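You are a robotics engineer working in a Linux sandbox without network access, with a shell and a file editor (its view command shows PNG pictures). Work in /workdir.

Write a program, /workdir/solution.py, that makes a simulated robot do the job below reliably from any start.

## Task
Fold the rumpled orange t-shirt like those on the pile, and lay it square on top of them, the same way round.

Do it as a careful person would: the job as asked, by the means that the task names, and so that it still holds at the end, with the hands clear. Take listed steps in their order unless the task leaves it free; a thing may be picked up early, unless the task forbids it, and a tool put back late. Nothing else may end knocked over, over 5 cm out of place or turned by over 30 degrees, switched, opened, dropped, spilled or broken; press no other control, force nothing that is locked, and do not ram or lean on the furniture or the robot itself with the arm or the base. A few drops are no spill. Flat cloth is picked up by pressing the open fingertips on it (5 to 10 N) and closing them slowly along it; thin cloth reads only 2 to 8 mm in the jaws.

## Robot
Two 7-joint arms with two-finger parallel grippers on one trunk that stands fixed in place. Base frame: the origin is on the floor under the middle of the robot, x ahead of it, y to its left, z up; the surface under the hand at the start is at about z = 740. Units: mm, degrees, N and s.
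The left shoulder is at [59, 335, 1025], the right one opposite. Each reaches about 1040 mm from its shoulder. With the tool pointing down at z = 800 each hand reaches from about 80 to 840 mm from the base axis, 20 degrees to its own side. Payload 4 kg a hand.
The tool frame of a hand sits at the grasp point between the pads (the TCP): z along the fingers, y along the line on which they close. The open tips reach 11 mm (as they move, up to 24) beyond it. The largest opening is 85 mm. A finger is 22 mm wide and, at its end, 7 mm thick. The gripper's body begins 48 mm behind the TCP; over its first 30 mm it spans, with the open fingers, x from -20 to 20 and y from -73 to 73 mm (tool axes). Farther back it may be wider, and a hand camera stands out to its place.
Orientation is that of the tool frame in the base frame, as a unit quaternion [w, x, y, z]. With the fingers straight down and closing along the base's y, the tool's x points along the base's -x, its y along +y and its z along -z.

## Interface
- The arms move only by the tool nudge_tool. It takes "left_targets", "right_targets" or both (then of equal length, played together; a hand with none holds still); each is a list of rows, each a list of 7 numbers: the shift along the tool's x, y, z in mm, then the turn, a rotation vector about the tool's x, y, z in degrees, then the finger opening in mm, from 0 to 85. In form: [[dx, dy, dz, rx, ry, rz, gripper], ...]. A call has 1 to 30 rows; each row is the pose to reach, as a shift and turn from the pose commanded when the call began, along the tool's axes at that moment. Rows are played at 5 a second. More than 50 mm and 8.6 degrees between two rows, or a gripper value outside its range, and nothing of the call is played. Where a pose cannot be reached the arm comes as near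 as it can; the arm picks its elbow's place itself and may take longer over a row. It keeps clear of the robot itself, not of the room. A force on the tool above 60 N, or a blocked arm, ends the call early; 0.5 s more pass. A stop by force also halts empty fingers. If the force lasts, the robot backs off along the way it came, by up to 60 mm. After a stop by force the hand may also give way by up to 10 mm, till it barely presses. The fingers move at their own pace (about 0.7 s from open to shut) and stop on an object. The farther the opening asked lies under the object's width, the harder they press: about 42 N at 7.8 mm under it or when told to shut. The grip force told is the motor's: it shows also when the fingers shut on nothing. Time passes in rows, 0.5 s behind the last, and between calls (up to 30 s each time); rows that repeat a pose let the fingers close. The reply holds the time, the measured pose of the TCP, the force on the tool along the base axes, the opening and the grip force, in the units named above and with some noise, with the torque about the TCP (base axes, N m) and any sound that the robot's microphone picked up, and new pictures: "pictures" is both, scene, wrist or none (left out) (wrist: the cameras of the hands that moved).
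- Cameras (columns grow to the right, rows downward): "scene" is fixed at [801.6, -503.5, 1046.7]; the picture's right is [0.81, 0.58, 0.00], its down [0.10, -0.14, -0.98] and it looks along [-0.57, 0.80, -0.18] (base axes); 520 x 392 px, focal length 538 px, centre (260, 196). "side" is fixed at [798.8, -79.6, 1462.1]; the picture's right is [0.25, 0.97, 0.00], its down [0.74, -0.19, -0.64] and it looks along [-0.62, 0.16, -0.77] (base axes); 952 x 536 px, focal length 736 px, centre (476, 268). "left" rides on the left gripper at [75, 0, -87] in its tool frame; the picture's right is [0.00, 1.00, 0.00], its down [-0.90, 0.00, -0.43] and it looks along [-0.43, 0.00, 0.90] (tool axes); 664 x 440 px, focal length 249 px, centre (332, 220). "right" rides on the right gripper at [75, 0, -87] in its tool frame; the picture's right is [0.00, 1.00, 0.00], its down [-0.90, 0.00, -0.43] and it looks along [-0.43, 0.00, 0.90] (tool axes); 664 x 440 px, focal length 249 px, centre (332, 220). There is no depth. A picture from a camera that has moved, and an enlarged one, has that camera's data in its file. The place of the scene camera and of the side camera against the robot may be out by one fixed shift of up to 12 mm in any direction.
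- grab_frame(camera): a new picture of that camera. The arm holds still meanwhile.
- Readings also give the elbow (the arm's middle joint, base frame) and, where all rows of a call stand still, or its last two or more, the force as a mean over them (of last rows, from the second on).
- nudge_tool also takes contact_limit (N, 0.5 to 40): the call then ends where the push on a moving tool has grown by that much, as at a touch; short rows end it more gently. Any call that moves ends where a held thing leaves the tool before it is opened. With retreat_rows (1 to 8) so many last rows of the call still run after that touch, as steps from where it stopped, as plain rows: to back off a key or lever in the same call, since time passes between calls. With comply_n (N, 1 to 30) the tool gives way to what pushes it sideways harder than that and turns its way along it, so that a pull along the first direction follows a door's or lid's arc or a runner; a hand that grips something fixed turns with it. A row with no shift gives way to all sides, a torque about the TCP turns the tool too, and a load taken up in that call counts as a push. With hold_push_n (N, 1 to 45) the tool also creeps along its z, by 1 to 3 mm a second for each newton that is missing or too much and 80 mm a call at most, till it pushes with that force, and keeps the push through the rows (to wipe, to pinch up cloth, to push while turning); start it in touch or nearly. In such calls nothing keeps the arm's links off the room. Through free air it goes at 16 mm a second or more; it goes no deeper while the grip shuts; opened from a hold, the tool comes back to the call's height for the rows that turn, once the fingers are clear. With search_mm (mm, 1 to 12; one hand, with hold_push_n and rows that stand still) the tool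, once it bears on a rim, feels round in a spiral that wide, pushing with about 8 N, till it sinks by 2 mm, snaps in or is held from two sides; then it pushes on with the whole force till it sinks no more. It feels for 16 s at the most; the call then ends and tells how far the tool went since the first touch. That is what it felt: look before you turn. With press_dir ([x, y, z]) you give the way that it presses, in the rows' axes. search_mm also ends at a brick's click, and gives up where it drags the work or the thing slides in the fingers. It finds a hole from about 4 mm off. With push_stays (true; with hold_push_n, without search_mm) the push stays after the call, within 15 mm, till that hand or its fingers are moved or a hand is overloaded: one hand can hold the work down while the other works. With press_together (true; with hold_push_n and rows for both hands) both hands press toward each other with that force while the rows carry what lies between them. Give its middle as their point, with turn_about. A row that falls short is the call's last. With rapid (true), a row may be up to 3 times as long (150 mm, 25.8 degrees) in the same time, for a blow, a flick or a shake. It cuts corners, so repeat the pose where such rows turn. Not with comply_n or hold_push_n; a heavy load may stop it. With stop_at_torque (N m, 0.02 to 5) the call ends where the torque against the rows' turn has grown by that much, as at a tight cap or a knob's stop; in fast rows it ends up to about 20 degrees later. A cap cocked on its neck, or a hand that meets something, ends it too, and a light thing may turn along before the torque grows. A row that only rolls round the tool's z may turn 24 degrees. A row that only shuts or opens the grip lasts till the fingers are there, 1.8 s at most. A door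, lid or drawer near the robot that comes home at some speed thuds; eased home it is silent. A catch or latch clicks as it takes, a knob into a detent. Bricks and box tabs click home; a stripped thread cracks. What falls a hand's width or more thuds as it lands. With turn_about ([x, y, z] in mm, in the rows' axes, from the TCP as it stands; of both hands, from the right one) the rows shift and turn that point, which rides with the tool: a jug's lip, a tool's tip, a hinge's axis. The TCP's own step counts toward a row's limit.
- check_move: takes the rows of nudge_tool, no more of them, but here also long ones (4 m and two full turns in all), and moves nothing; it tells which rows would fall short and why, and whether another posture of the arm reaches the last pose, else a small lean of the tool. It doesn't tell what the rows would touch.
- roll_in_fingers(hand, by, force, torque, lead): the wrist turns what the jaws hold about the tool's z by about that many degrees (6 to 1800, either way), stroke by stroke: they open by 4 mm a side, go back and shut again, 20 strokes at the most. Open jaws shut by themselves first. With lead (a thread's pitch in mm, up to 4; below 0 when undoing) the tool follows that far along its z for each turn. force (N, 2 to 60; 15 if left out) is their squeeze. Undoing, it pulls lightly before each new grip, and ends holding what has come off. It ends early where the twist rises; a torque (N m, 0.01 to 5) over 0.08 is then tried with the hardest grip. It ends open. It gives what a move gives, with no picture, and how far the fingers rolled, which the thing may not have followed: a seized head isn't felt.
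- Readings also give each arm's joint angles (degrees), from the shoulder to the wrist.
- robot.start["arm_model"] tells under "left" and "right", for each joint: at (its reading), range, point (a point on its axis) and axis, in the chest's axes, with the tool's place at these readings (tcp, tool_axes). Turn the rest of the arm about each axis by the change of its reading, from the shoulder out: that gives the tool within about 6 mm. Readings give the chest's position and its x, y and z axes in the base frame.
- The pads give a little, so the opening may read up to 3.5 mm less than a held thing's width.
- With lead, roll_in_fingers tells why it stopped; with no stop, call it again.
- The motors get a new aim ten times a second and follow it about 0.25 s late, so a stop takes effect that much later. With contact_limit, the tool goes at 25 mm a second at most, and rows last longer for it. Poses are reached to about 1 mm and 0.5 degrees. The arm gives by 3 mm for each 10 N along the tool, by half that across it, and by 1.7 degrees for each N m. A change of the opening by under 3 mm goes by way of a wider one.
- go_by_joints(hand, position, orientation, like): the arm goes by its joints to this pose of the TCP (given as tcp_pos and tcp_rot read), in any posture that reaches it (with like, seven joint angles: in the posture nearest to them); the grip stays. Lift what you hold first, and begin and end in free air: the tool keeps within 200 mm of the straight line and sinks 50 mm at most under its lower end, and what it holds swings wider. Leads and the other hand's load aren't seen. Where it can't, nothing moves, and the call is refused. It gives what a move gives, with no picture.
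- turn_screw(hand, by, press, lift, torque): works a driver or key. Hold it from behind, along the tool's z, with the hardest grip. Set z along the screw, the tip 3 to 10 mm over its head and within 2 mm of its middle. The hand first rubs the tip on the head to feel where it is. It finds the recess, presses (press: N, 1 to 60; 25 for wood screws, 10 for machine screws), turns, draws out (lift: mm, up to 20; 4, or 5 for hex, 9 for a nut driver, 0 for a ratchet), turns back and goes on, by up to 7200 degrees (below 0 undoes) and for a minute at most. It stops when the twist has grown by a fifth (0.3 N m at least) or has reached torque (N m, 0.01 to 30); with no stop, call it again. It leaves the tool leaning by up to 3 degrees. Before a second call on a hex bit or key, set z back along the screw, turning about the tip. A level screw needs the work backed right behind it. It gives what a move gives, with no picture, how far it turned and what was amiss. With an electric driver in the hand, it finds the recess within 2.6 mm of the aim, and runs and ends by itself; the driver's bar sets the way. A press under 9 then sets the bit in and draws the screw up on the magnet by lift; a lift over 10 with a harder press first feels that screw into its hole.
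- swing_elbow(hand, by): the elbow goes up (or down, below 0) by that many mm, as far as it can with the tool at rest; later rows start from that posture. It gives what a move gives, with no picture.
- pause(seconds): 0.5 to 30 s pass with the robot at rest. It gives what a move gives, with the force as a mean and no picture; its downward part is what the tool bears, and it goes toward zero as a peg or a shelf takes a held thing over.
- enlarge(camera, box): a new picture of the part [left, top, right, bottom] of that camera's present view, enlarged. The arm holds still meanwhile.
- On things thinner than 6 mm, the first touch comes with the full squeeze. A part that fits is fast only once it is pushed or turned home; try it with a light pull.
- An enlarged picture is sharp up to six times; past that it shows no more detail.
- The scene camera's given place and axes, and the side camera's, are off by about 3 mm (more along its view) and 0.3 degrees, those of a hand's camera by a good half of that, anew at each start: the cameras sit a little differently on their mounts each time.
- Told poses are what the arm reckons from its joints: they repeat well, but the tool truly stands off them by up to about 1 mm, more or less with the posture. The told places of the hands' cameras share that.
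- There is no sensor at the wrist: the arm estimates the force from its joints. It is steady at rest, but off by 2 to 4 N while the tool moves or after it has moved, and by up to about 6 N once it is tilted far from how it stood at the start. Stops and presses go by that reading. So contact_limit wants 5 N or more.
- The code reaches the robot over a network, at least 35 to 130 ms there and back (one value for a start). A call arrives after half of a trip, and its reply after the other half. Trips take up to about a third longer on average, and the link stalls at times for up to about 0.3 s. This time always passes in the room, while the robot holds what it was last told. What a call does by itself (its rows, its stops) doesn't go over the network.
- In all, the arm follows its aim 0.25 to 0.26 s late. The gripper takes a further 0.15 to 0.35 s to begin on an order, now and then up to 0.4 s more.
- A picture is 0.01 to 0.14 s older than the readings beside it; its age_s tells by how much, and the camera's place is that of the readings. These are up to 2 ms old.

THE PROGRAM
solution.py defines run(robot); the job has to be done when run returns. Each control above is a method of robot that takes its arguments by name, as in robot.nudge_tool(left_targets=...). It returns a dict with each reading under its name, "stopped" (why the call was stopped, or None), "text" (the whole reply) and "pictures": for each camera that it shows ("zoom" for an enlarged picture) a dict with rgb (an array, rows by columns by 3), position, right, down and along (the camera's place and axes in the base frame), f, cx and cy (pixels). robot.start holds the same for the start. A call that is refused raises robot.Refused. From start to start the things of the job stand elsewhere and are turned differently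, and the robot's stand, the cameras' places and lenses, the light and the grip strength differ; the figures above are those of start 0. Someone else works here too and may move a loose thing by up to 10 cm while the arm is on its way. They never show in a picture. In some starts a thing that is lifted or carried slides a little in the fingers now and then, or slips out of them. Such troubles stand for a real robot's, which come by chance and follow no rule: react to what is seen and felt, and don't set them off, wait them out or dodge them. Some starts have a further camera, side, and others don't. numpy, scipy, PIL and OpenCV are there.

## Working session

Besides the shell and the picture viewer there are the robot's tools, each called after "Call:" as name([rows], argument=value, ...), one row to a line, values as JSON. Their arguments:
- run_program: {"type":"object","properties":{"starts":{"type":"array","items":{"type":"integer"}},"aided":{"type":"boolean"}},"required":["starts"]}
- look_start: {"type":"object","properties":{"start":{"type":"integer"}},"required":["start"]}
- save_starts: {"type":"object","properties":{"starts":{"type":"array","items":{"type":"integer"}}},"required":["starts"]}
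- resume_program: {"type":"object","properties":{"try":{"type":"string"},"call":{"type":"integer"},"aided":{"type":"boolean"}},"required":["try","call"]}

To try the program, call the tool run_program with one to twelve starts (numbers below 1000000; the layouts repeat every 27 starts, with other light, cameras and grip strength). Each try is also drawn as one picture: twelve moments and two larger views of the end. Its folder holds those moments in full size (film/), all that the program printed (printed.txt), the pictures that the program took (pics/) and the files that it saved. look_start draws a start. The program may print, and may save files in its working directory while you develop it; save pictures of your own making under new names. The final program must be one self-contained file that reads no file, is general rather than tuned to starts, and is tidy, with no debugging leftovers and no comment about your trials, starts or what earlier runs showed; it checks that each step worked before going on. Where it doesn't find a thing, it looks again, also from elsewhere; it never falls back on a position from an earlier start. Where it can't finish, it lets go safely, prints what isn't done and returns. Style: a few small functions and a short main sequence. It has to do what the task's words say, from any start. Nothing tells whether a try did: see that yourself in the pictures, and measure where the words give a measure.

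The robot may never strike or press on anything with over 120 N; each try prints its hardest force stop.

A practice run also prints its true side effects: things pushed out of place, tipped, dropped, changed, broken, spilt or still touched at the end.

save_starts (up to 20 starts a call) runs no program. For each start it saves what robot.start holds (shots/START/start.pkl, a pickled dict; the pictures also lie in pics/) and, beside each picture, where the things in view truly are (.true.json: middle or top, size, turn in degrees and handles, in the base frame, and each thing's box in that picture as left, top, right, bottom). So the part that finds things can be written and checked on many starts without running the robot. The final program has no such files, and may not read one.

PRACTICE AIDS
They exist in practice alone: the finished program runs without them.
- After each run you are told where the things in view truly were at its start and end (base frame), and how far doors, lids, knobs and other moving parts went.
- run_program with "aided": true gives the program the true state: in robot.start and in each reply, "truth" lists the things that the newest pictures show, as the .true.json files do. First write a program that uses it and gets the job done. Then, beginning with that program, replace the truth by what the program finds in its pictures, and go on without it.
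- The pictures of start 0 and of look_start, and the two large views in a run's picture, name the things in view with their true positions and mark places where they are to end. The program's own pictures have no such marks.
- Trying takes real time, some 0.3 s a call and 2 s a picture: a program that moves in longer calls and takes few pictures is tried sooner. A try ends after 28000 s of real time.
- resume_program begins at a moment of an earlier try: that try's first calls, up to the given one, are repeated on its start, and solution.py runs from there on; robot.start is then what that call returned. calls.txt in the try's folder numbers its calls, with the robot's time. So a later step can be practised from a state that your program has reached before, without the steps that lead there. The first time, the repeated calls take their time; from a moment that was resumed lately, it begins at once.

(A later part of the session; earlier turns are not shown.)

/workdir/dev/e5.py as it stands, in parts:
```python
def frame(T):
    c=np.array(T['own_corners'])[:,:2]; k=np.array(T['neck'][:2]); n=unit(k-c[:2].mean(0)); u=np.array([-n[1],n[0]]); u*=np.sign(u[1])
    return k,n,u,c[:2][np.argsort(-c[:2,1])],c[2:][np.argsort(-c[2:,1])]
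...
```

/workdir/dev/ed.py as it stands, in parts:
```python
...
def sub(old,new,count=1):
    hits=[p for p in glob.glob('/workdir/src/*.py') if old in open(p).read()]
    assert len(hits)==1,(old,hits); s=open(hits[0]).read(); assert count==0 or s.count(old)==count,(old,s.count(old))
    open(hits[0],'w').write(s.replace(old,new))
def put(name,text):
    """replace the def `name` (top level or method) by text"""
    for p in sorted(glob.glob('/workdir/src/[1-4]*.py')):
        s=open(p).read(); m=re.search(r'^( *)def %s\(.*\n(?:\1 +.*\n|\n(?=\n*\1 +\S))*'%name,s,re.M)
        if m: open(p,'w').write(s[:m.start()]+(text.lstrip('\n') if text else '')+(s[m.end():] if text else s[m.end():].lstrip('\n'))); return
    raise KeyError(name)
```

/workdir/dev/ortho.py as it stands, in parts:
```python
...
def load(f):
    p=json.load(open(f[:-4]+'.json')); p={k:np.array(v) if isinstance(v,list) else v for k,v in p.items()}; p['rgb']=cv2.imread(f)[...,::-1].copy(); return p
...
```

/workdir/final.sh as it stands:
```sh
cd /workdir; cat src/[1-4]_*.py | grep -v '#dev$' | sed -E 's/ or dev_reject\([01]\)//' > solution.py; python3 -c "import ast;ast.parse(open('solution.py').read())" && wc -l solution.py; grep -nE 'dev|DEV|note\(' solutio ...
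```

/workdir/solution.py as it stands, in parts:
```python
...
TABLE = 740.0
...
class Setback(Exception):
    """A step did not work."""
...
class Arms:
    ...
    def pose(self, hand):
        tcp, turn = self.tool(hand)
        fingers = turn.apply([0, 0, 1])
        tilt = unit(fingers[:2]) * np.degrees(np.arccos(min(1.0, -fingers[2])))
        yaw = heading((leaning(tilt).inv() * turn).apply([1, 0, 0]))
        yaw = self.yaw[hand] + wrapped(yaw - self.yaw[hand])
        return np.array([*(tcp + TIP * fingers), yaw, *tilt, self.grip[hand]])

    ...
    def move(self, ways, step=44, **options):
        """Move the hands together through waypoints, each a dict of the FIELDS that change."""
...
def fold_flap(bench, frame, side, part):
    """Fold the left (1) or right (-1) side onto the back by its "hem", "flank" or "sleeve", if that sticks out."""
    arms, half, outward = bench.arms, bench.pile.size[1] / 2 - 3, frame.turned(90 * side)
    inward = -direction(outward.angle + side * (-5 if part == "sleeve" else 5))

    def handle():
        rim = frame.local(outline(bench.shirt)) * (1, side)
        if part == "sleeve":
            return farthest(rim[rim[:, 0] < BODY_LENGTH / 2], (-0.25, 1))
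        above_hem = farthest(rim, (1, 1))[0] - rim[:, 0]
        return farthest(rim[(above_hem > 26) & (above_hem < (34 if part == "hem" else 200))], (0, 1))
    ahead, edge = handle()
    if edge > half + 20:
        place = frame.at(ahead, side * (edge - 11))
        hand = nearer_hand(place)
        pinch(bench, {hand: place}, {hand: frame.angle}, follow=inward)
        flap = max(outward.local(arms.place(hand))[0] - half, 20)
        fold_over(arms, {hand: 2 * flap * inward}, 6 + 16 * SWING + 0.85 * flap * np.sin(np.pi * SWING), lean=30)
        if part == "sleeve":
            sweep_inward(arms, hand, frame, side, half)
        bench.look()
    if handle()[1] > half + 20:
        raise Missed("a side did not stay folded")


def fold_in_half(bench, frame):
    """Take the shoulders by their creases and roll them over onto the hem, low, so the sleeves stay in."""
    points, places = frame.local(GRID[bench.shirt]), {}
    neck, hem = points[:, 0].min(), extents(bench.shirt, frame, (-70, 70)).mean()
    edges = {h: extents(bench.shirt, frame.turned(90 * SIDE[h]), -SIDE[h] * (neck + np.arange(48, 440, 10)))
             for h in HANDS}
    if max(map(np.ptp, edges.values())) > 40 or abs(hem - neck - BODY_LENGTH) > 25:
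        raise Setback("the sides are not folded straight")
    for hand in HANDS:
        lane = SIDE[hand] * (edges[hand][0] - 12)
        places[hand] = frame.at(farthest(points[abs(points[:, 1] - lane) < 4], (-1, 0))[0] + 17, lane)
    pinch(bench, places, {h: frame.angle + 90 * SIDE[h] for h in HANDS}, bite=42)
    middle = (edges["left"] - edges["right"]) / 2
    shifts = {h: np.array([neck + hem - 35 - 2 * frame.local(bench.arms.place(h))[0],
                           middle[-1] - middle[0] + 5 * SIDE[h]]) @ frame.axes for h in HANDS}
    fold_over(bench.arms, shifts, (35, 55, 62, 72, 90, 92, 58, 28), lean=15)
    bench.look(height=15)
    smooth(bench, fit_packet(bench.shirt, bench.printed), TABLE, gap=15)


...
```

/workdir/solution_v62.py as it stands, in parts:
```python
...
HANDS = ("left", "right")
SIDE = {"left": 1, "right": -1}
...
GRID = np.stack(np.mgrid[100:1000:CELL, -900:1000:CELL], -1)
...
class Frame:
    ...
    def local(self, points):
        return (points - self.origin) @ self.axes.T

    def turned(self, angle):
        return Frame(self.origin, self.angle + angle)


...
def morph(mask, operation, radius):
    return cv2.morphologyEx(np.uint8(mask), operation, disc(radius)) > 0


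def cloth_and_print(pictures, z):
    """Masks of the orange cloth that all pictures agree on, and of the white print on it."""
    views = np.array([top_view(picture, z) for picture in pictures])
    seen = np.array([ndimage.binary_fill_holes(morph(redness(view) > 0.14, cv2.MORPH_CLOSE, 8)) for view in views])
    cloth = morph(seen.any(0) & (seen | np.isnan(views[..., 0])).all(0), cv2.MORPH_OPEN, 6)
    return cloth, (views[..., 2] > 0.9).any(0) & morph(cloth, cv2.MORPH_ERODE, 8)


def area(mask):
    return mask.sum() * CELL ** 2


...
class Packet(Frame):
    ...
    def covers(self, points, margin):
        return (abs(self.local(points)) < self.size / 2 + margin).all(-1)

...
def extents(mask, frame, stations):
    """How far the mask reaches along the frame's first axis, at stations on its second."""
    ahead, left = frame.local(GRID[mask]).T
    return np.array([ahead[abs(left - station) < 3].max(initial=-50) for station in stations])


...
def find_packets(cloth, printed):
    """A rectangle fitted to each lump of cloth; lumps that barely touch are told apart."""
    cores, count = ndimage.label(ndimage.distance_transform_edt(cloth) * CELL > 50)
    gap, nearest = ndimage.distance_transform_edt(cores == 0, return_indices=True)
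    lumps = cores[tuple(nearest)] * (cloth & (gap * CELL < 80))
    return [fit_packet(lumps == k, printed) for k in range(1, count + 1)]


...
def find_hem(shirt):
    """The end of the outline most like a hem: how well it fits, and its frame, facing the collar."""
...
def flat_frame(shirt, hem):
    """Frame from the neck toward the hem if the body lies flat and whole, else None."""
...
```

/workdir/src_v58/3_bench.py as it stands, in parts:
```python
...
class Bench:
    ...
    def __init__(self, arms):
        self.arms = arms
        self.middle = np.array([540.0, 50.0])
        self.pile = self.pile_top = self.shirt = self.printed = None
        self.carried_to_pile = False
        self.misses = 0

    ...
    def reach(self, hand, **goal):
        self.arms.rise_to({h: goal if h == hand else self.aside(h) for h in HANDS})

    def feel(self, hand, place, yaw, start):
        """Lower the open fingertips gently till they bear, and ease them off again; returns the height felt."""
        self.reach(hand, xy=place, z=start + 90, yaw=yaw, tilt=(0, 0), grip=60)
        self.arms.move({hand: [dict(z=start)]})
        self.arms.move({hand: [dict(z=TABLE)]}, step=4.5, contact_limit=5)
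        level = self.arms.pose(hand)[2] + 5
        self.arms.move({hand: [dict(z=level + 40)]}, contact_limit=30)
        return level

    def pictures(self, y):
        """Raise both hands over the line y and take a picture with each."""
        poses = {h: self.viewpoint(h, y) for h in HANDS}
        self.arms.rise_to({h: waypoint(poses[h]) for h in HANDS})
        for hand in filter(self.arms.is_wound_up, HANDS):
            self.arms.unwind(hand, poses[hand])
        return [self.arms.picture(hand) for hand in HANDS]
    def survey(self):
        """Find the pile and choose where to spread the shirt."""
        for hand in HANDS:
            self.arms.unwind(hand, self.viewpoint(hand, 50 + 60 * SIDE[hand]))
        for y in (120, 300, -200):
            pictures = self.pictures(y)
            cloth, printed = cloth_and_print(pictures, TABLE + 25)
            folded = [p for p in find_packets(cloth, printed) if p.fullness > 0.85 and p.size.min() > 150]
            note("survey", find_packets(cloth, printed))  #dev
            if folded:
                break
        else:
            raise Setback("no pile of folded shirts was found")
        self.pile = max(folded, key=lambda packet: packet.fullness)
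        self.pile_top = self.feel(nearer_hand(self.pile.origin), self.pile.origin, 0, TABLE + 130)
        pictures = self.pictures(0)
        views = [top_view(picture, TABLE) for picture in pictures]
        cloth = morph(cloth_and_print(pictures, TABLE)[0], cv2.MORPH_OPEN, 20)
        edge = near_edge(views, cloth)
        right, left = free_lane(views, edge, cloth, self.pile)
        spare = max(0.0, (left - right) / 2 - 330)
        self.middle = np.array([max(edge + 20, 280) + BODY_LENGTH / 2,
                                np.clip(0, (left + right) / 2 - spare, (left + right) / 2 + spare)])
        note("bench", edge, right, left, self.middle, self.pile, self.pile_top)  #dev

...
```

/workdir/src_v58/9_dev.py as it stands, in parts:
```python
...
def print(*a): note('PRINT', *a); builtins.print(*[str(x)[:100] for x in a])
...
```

Call:
run_program(starts=[2700,219,222], aided=true)

```text
start 2700: the program crashed; ended at 41 s after 13 calls; force stops 0; side effects: none; picture: runs/063_start2700/film.png
truly, at the start (base frame, mm): orange t-shirt middle [485.0, -40.0, 764.0], its own corners (two of the hem, then the upper outer ends) [[416.0, -38.0, 741.0], [442.0, -39.0, 742.0], [509.0, -91.0, 741.0], [432.0, 81.0, 741.0]], the middle of its top edge [540.0, 0.0, 742.0], 21% lying open; folded orange t-shirt middle [468.0, 375.0, 771.0], turned -104.0 degrees; folded orange t-shirt middle [478.0, 373.0, 750.0], turned -106.0 degrees; green plug middle [521.0, -441.0, 746.0], turned -90.0 degrees
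truly, at the end (base frame, mm): orange t-shirt middle [485.0, -40.0, 764.0], its own corners (two of the hem, then the upper outer ends) [[416.0, -38.0, 741.0], [442.0, -39.0, 742.0], [509.0, -91.0, 741.0], [432.0, 81.0, 741.0]], the middle of its top edge [540.0, 0.0, 742.0], 21% lying open; folded orange t-shirt middle [468.0, 375.0, 771.0], turned -104.0 degrees; folded orange t-shirt middle [478.0, 373.0, 750.0], turned -106.0 degrees; sensor carton middle [540.0, 628.0, 750.0], turned -76.0 degrees; brown mailer right inner wall middle [400.0, 651.0, 741.0], turned to 0.0 degrees (shut 90.0, open 0.0); brown mailer right wall top middle [400.0, 685.0, 741.0], turned to 0.0 degrees (shut 90.0, open 0.0); brown mailer right outer wall middle [400.0, 720.0, 741.0], turned to -0.0 degrees (shut 90.0, open 0.0); brown mailer right back ear middle [486.0, 730.0, 741.0], turned to 0.0 degrees (shut 90.0, open 0.0); brown mailer right lid wing middle [575.0, 740.0, 741.0], turned to 0.0 degrees (shut 90.0, open 0.0); brown mailer right front ear middle [313.0, 730.0, 741.0], turned to -0.0 degrees (shut 90.0, open 0.0)
truly, parts that move: brown mailer right inner wall turns from 90 (shut) to 0 (open) degrees: 0 at the start, 0 to 0 on the way, 0 at the end; brown mailer right wall top turns from 90 (shut) to 0 (open) degrees: 0 at the start, 0 to 0 on the way, 0 at the end; brown mailer right outer wall turns from 90 (shut) to 0 (open) degrees: -0 at the start, -0 to -0 on the way, -0 at the end; brown mailer right back ear turns from 90 (shut) to 0 (open) degrees: 0 at the start, 0 to 0 on the way, 0 at the end; brown mailer right lid wing turns from 90 (shut) to 0 (open) degrees: 0 at the start, 0 to 0 on the way, 0 at the end; brown mailer right front ear turns from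 90 (shut) to 0 (open) degrees: -0 at the start, -0 to -0 on the way, -0 at the end
start t 23.9 z 870.0 F [1.6, 0.4, 2.0] None
touch t 29.1 z 775.6 F [2.0, 1.3, 1.2] stopped in row 23 (left hand): the force on the tool changed by as much as was asked; the commanded pose now l
touch t 30.2 z 775.2 F [1.8, -0.6, 2.3] stopped in row 2 (left hand): the force on the tool changed by as much as was asked; the commanded pose now li
off t 32.6 z 820.1 F [2.7, 0.1, 1.4] None
start t 33.8 z 870.4 F [2.3, -2.1, 0.2] None
touch t 38.9 z 775.5 F [1.2, -1.6, 1.9] stopped in row 23 (left hand): the force on the tool changed by as much as was asked; the commanded pose now l
off t 41.3 z 820.9 F [2.1, -0.6, 3.4] None
Traceback (most recent call last):
  File "solution.py", line 882, in run
    raise RuntimeError("probe only")
RuntimeError: probe only

start 219: the program crashed; ended at 41 s after 13 calls; force stops 0; side effects: none; picture: runs/063_start219/film.png
truly, at the start (base frame, mm): orange t-shirt middle [444.0, 299.0, 764.0], its own corners (two of the hem, then the upper outer ends) [[379.0, 273.0, 741.0], [404.0, 282.0, 742.0], [486.0, 261.0, 741.0], [346.0, 388.0, 741.0]], the middle of its top edge [478.0, 357.0, 742.0], 20% lying open; green plug middle [521.0, -141.0, 746.0], turned -90.0 degrees; folded orange t-shirt middle [541.0, 629.0, 771.0], turned -103.0 degrees; folded orange t-shirt middle [550.0, 626.0, 750.0], turned -106.0 degrees
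truly, at the end (base frame, mm): orange t-shirt middle [444.0, 299.0, 764.0], its own corners (two of the hem, then the upper outer ends) [[379.0, 273.0, 741.0], [404.0, 282.0, 742.0], [486.0, 261.0, 741.0], [346.0, 388.0, 741.0]], the middle of its top edge [478.0, 357.0, 742.0], 20% lying open; folded orange t-shirt middle [541.0, 629.0, 771.0], turned -103.0 degrees; folded orange t-shirt middle [550.0, 626.0, 750.0], turned -106.0 degrees; sensor carton middle [540.0, 928.0, 750.0], turned -76.0 degrees; brown mailer right inner wall middle [400.0, 951.0, 741.0], turned to 0.0 degrees (shut 90.0, open 0.0); brown mailer right wall top middle [400.0, 985.0, 741.0], turned to 0.0 degrees (shut 90.0, open 0.0); brown mailer right back ear middle [486.0, 1030.0, 741.0], turned to 0.0 degrees (shut 90.0, open 0.0); brown mailer right lid wing middle [574.0, 1040.0, 741.0], turned to 0.0 degrees (shut 90.0, open 0.0); brown mailer right outer wall middle [400.0, 1020.0, 741.0], turned to -0.0 degrees (shut 90.0, open 0.0)
truly, parts that move: brown mailer right inner wall turns from 90 (shut) to 0 (open) degrees: 0 at the start, 0 to 0 on the way, 0 at the end; brown mailer right wall top turns from 90 (shut) to 0 (open) degrees: 0 at the start, 0 to 0 on the way, 0 at the end; brown mailer right back ear turns from 90 (shut) to 0 (open) degrees: 0 at the start, 0 to 0 on the way, 0 at the end; brown mailer right lid wing turns from 90 (shut) to 0 (open) degrees: 0 at the start, 0 to 0 on the way, 0 at the end; brown mailer right outer wall turns from 90 (shut) to 0 (open) degrees: -0 at the start, -0 to -0 on the way, -0 at the end
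start t 22.6 z 869.1 F [0.6, 0.8, -0.2] None
touch t 27.9 z 774.9 F [0.3, 0.1, -1.8] stopped in row 23 (left hand): the force on the tool changed by as much as was asked; the commanded pose now l
touch t 29.0 z 774.4 F [-1.3, -0.7, 0.9] stopped in row 3 (left hand): the force on the tool changed by as much as was asked; the commanded pose now li
off t 31.4 z 818.7 F [1.7, -0.5, -1.2] None
start t 33.1 z 868.3 F [-0.6, 1.1, -0.4] None
touch t 38.3 z 775.0 F [-1.1, 0.6, -1.0] stopped in row 23 (left hand): the force on the tool changed by as much as was asked; the commanded pose now l
off t 40.7 z 820.7 F [-0.6, -1.0, -2.5] None
Traceback (most recent call last):
  File "solution.py", line 882, in run
    raise RuntimeError("probe only")
RuntimeError: probe only

start 222: the program crashed; ended at 43 s after 13 calls; force stops 0; side effects: none; picture: runs/063_start222/film.png
truly, at the start (base frame, mm): orange t-shirt middle [603.0, -45.0, 764.0], its own corners (two of the hem, then the upper outer ends) [[534.0, -42.0, 741.0], [560.0, -44.0, 742.0], [627.0, -96.0, 741.0], [551.0, 77.0, 741.0]], the middle of its top edge [658.0, -5.0, 742.0], 21% lying open; green plug middle [621.0, -441.0, 746.0], turned -90.0 degrees
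truly, at the end (base frame, mm): orange t-shirt middle [603.0, -45.0, 764.0], its own corners (two of the hem, then the upper outer ends) [[534.0, -42.0, 741.0], [560.0, -44.0, 742.0], [627.0, -96.0, 741.0], [551.0, 77.0, 741.0]], the middle of its top edge [658.0, -5.0, 742.0], 21% lying open; folded orange t-shirt middle [666.0, 405.0, 771.0], turned -96.0 degrees; folded orange t-shirt middle [675.0, 403.0, 750.0], turned -99.0 degrees; sensor carton middle [640.0, 628.0, 750.0], turned -76.0 degrees; brown mailer right inner wall middle [500.0, 651.0, 741.0], turned to 0.0 degrees (shut 90.0, open 0.0); brown mailer right wall top middle [500.0, 685.0, 741.0], turned to 0.0 degrees (shut 90.0, open 0.0); brown mailer right back ear middle [586.0, 730.0, 741.0], turned to 0.0 degrees (shut 90.0, open 0.0); brown mailer right lid wing middle [675.0, 740.0, 741.0], turned to 0.0 degrees (shut 90.0, open 0.0); brown mailer right outer wall middle [500.0, 720.0, 741.0], turned to -0.0 degrees (shut 90.0, open 0.0); brown mailer right front ear middle [413.0, 730.0, 741.0], turned to -0.0 degrees (shut 90.0, open 0.0)
truly, parts that move: brown mailer right inner wall turns from 90 (shut) to 0 (open) degrees: 0 at the start, 0 to 0 on the way, 0 at the end; brown mailer right wall top turns from 90 (shut) to 0 (open) degrees: 0 at the start, 0 to 0 on the way, 0 at the end; brown mailer right back ear turns from 90 (shut) to 0 (open) degrees: 0 at the start, 0 to 0 on the way, 0 at the end; brown mailer right lid wing turns from 90 (shut) to 0 (open) degrees: 0 at the start, 0 to 0 on the way, 0 at the end; brown mailer right outer wall turns from 90 (shut) to 0 (open) degrees: -0 at the start, -0 to -0 on the way, -0 at the end; brown mailer right front ear turns from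 90 (shut) to 0 (open) degrees: -0 at the start, -0 to -0 on the way, -0 at the end; brown mailer lid turns from 90 (shut) to 0 (open) degrees: -0 at the start, -0 to -0 on the way, -0 at the end
start t 25.7 z 867.5 F [-0.6, -1.2, 0.7] None
touch t 30.9 z 775.3 F [-1.0, -0.6, 2.4] stopped in row 23 (left hand): the force on the tool changed by as much as was asked; the commanded pose now l
touch t 32.1 z 774.3 F [-1.9, 0.6, 2.1] stopped in row 3 (left hand): the force on the tool changed by as much as was asked; the commanded pose now li
off t 34.5 z 819.9 F [-0.8, -0.3, -0.2] None
start t 35.4 z 869.9 F [-0.7, -1.4, 0.6] None
touch t 40.7 z 775.3 F [-0.5, -0.5, 1.4] stopped in row 23 (left hand): the force on the tool changed by as much as was asked; the commanded pose now l
off t 43.1 z 820.7 F [-1.4, -0.9, 0.4] None
Traceback (most recent call last):
  File "solution.py", line 882, in run
    raise RuntimeError("probe only")
RuntimeError: probe only
```

```bash
cd /workdir && cp solution_v62.py solution.py
```

```text
(no output)
```

```bash
cd /workdir && cat > dev/strip2.py <<'E'
import sys,glob; sys.path.insert(0,'dev')
from ortho import load
from multiprocessing import Pool
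exec(open('solution_v62.py').read())
np.set_printoptions(precision=0,suppress=True)
num=lambda f:int(f.split('/')[-1].split('_')[0])
def one(R):
    P=[(num(f),load(f)) for f in sorted(glob.glob(R+'/pics/*.png'),key=num) if num(f)>0]
    P=[p for p in P if p[1]['position'][2]>1300]
    pairs=[(a[0],[a[1],b[1]]) for a,b in zip(P[::2],P[1::2])]
    pile=max([p for p in find_packets(*cloth_and_print(pairs[0][1],765)) if p.fullness>.85 and p.size.min()>150],key=lambda p:p.fullness)
    out=R[5:]; frame=None; last=None
    for n,pp in pairs[5:]:
        cloth,_=cloth_and_print(pp,746)
        l,_=ndimage.label(morph(cloth&~pile.covers(GRID,15),cv2.MORPH_OPEN,6)); sh=l==1+np.argmax(np.bincount(l.ravel(),minlength=2)[1:])
        if area(sh)<20000: continue
        if area(sh)>140000:
            fit,hem=find_hem(sh)
            if fit>.965 and abs(hem.angle)>165 and (f:=flat_frame(sh,hem)): frame=f; last=None; continue
        if frame is None: continue
        pts=frame.local(GRID[sh]); neck=pts[:,0].min()
        if np.ptp(pts[:,0])<400 or n==453:
            out+=last or ''; frame=None; continue
        e={h: extents(sh, frame.turned(90 * SIDE[h]), -SIDE[h] * (neck + np.arange(48, 440, 10))) for h in HANDS}; w=e['left']+e['right']
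        last=' | %d sh %.0f mean %.0f hem %.0f'%(n,w[0],w.mean(),w[-1])
    return out
Rs=sorted(glob.glob('runs/058*')+glob.glob('runs/059*')+glob.glob('runs/060*')+glob.glob('runs/062*'))
with Pool(4) as pool: print('\n'.join(pool.map(one,Rs,1)))
E
time python3 dev/strip2.py
```

```text
058_start207 | 125 sh 180 mean 195 hem 200
058_start208 | 122 sh 180 mean 194 hem 180 | 285 sh 170 mean 184 hem 192
058_start209 | 134 sh 178 mean 190 hem 198
058_start210 | 124 sh 182 mean 192 hem 196
058_start211 | 111 sh 174 mean 188 hem 192
058_start212 | 112 sh 178 mean 202 hem 210
058_start213 | 125 sh 194 mean 189 hem 182
058_start214 | 111 sh 186 mean 192 hem 192
058_start215 | 134 sh 183 mean 180 hem 177
058_start216 | 110 sh 190 mean 190 hem 194
058_start217 | 112 sh 186 mean 193 hem 194
058_start218 | 124 sh 188 mean 199 hem 194
059_start219 | 125 sh 210 mean 213 hem 206
059_start220 | 111 sh 190 mean 206 hem 198
059_start221 | 124 sh 168 mean 174 hem 174 | 275 sh 174 mean 184 hem 182
059_start222 | 112 sh 192 mean 192 hem 190
059_start223 | 111 sh 198 mean 207 hem 196
059_start224 | 113 sh 186 mean 199 hem 196
059_start225 | 112 sh 184 mean 188 hem 186
059_start226 | 111 sh 178 mean 190 hem 186
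059_start227 | 123 sh 176 mean 182 hem 186
059_start228 | 111 sh 174 mean 193 hem 196
059_start229 | 112 sh 178 mean 192 hem 198
059_start230 | 114 sh 168 mean 187 hem 190
060_start120909 | 139 sh 182 mean 188 hem 184
060_start17041 | 110 sh 192 mean 193 hem 196
060_start231 | 112 sh 186 mean 195 hem 198
060_start232 | 109 sh 182 mean 185 hem 190
060_start233 | 112 sh 180 mean 189 hem 194
060_start30218 | 110 sh 182 mean 195 hem 198
060_start333335 | 110 sh 182 mean 189 hem 194
060_start480126 | 112 sh 190 mean 203 hem 202
060_start5003 | 179 sh 190 mean 208 hem 222 | 307 sh 192 mean 199 hem 196
060_start64577 | 112 sh 174 mean 181 hem 182
060_start702254 | 134 sh 192 mean 203 hem 204
060_start911873 | 125 sh 188 mean 191 hem 184
062_start10806 | 111 sh 190 mean 196 hem 194
062_start13507 | 112 sh 174 mean 182 hem 184
062_start16214 | 113 sh 176 mean 196 hem 200
062_start18918 | 125 sh 178 mean 192 hem 200
062_start21619 | 111 sh 194 mean 196 hem 190
062_start24321 | 112 sh 180 mean 187 hem 190
062_start2700 | 110 sh 184 mean 192 hem 184 | 287 sh 150 mean 161 hem 161 | 442 sh 132 mean 149 hem 156
062_start27023 | 123 sh 192 mean 206 hem 204
062_start29725 | 111 sh 190 mean 184 hem 188 | 352 sh 172 mean 176 hem 176
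062_start32426 | 137 sh 197 mean 192 hem 201 | 332 sh 186 mean 191 hem 188
062_start5401 | 111 sh 184 mean 191 hem 194
062_start8102 | 125 sh 196 mean 203 hem 194
real	0m51.058s
user	1m30.756s
sys	0m9.543s
```

```bash
cd /workdir && grep -n "def feel" -A12 src/3_bench.py && python3 - <<'E'
import sys; sys.path.insert(0,'dev')
from ed import *
put('feel','''
    def feel(self, hand, place, yaw, start):
        """Lower the open fingertips gently till they bear, and ease them off again; returns the height felt.

        The force is noisy, so a touch counts only if the fingers get no farther after it.
        """
        self.reach(hand, xy=place, z=start + 90, yaw=yaw, tilt=(0, 0), grip=60)
        self.arms.move({hand: [dict(z=start)]})
        levels = []
        while len(levels) < 2 or levels[-2] - levels[-1] > 5:
            self.arms.move({hand: [dict(z=TABLE)]}, step=4.5, contact_limit=5)
            levels.append(self.arms.pose(hand)[2] + 5)
        self.arms.move({hand: [dict(z=levels[-2] + 40)]}, contact_limit=30)
        return levels[-2]
''')
sub("self.pile = self.pile_top = self.shirt = self.printed = None","self.pile = self.pile_top = self.fold_width = self.shirt = self.printed = None")
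sub("""        self.pile_top = self.feel(""","""        self.fold_width = self.pile.size[1] - 6
        self.pile_top = self.feel(""")
sub("bench.pile.size[1] / 2 - 3, frame.turned","bench.fold_width / 2, frame.turned")
sub("""        raise Setback("the sides are not folded straight")
""","""        raise Setback("the sides are not folded straight")
    if edges["left"][0] + edges["right"][0] < 155:
        raise Setback("the shoulders are folded too narrow for two hands")
""")
E
sh final.sh; diff solution.py solution_v62.py; cp solution.py solution_v64.py
```

```text
26:    def feel(self, hand, place, yaw, start):
27-        """Lower the open fingertips gently till they bear, and ease them off again; returns the height felt."""
28-        self.reach(hand, xy=place, z=start + 90, yaw=yaw, tilt=(0, 0), grip=60)
29-        self.arms.move({hand: [dict(z=start)]})
30-        self.arms.move({hand: [dict(z=TABLE)]}, step=4.5, contact_limit=5)
31-        level = self.arms.pose(hand)[2] + 5
32-        self.arms.move({hand: [dict(z=level + 40)]}, contact_limit=30)
33-        return level
34-
35-    def pictures(self, y):
36-        """Raise both hands over the line y and take a picture with each."""
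37-        poses = {h: self.viewpoint(h, y) for h in HANDS}
38-        self.arms.rise_to({h: waypoint(poses[h]) for h in HANDS})
867 solution.py
411c411
<         self.pile = self.pile_top = self.fold_width = self.shirt = self.printed = None
---
>         self.pile = self.pile_top = self.shirt = self.printed = None
427,430c427
<         """Lower the open fingertips gently till they bear, and ease them off again; returns the height felt.
< 
<         The force is noisy, so a touch counts only if the fingers get no farther after it.
<         """
---
>         """Lower the open fingertips gently till they bear, and ease them off again; returns the height felt."""
433,438c430,433
<         levels = []
<         while len(levels) < 2 or levels[-2] - levels[-1] > 5:
<             self.arms.move({hand: [dict(z=TABLE)]}, step=4.5, contact_limit=5)
<             levels.append(self.arms.pose(hand)[2] + 5)
<         self.arms.move({hand: [dict(z=levels[-2] + 40)]}, contact_limit=30)
<         return levels[-2]
---
>         self.arms.move({hand: [dict(z=TABLE)]}, step=4.5, contact_limit=5)
>         level = self.arms.pose(hand)[2] + 5
>         self.arms.move({hand: [dict(z=level + 40)]}, contact_limit=30)
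>         return level
461d455
<         self.fold_width = self.pile.size[1] - 6
701c695
<     arms, half, outward = bench.arms, bench.fold_width / 2, frame.turned(90 * side)
---
>     arms, half, outward = bench.arms, bench.pile.size[1] / 2 - 3, frame.turned(90 * side)
732,733d725
<     if edges["left"][0] + edges["right"][0] < 155:
<         raise Setback("the shoulders are folded too narrow for two hands")
```

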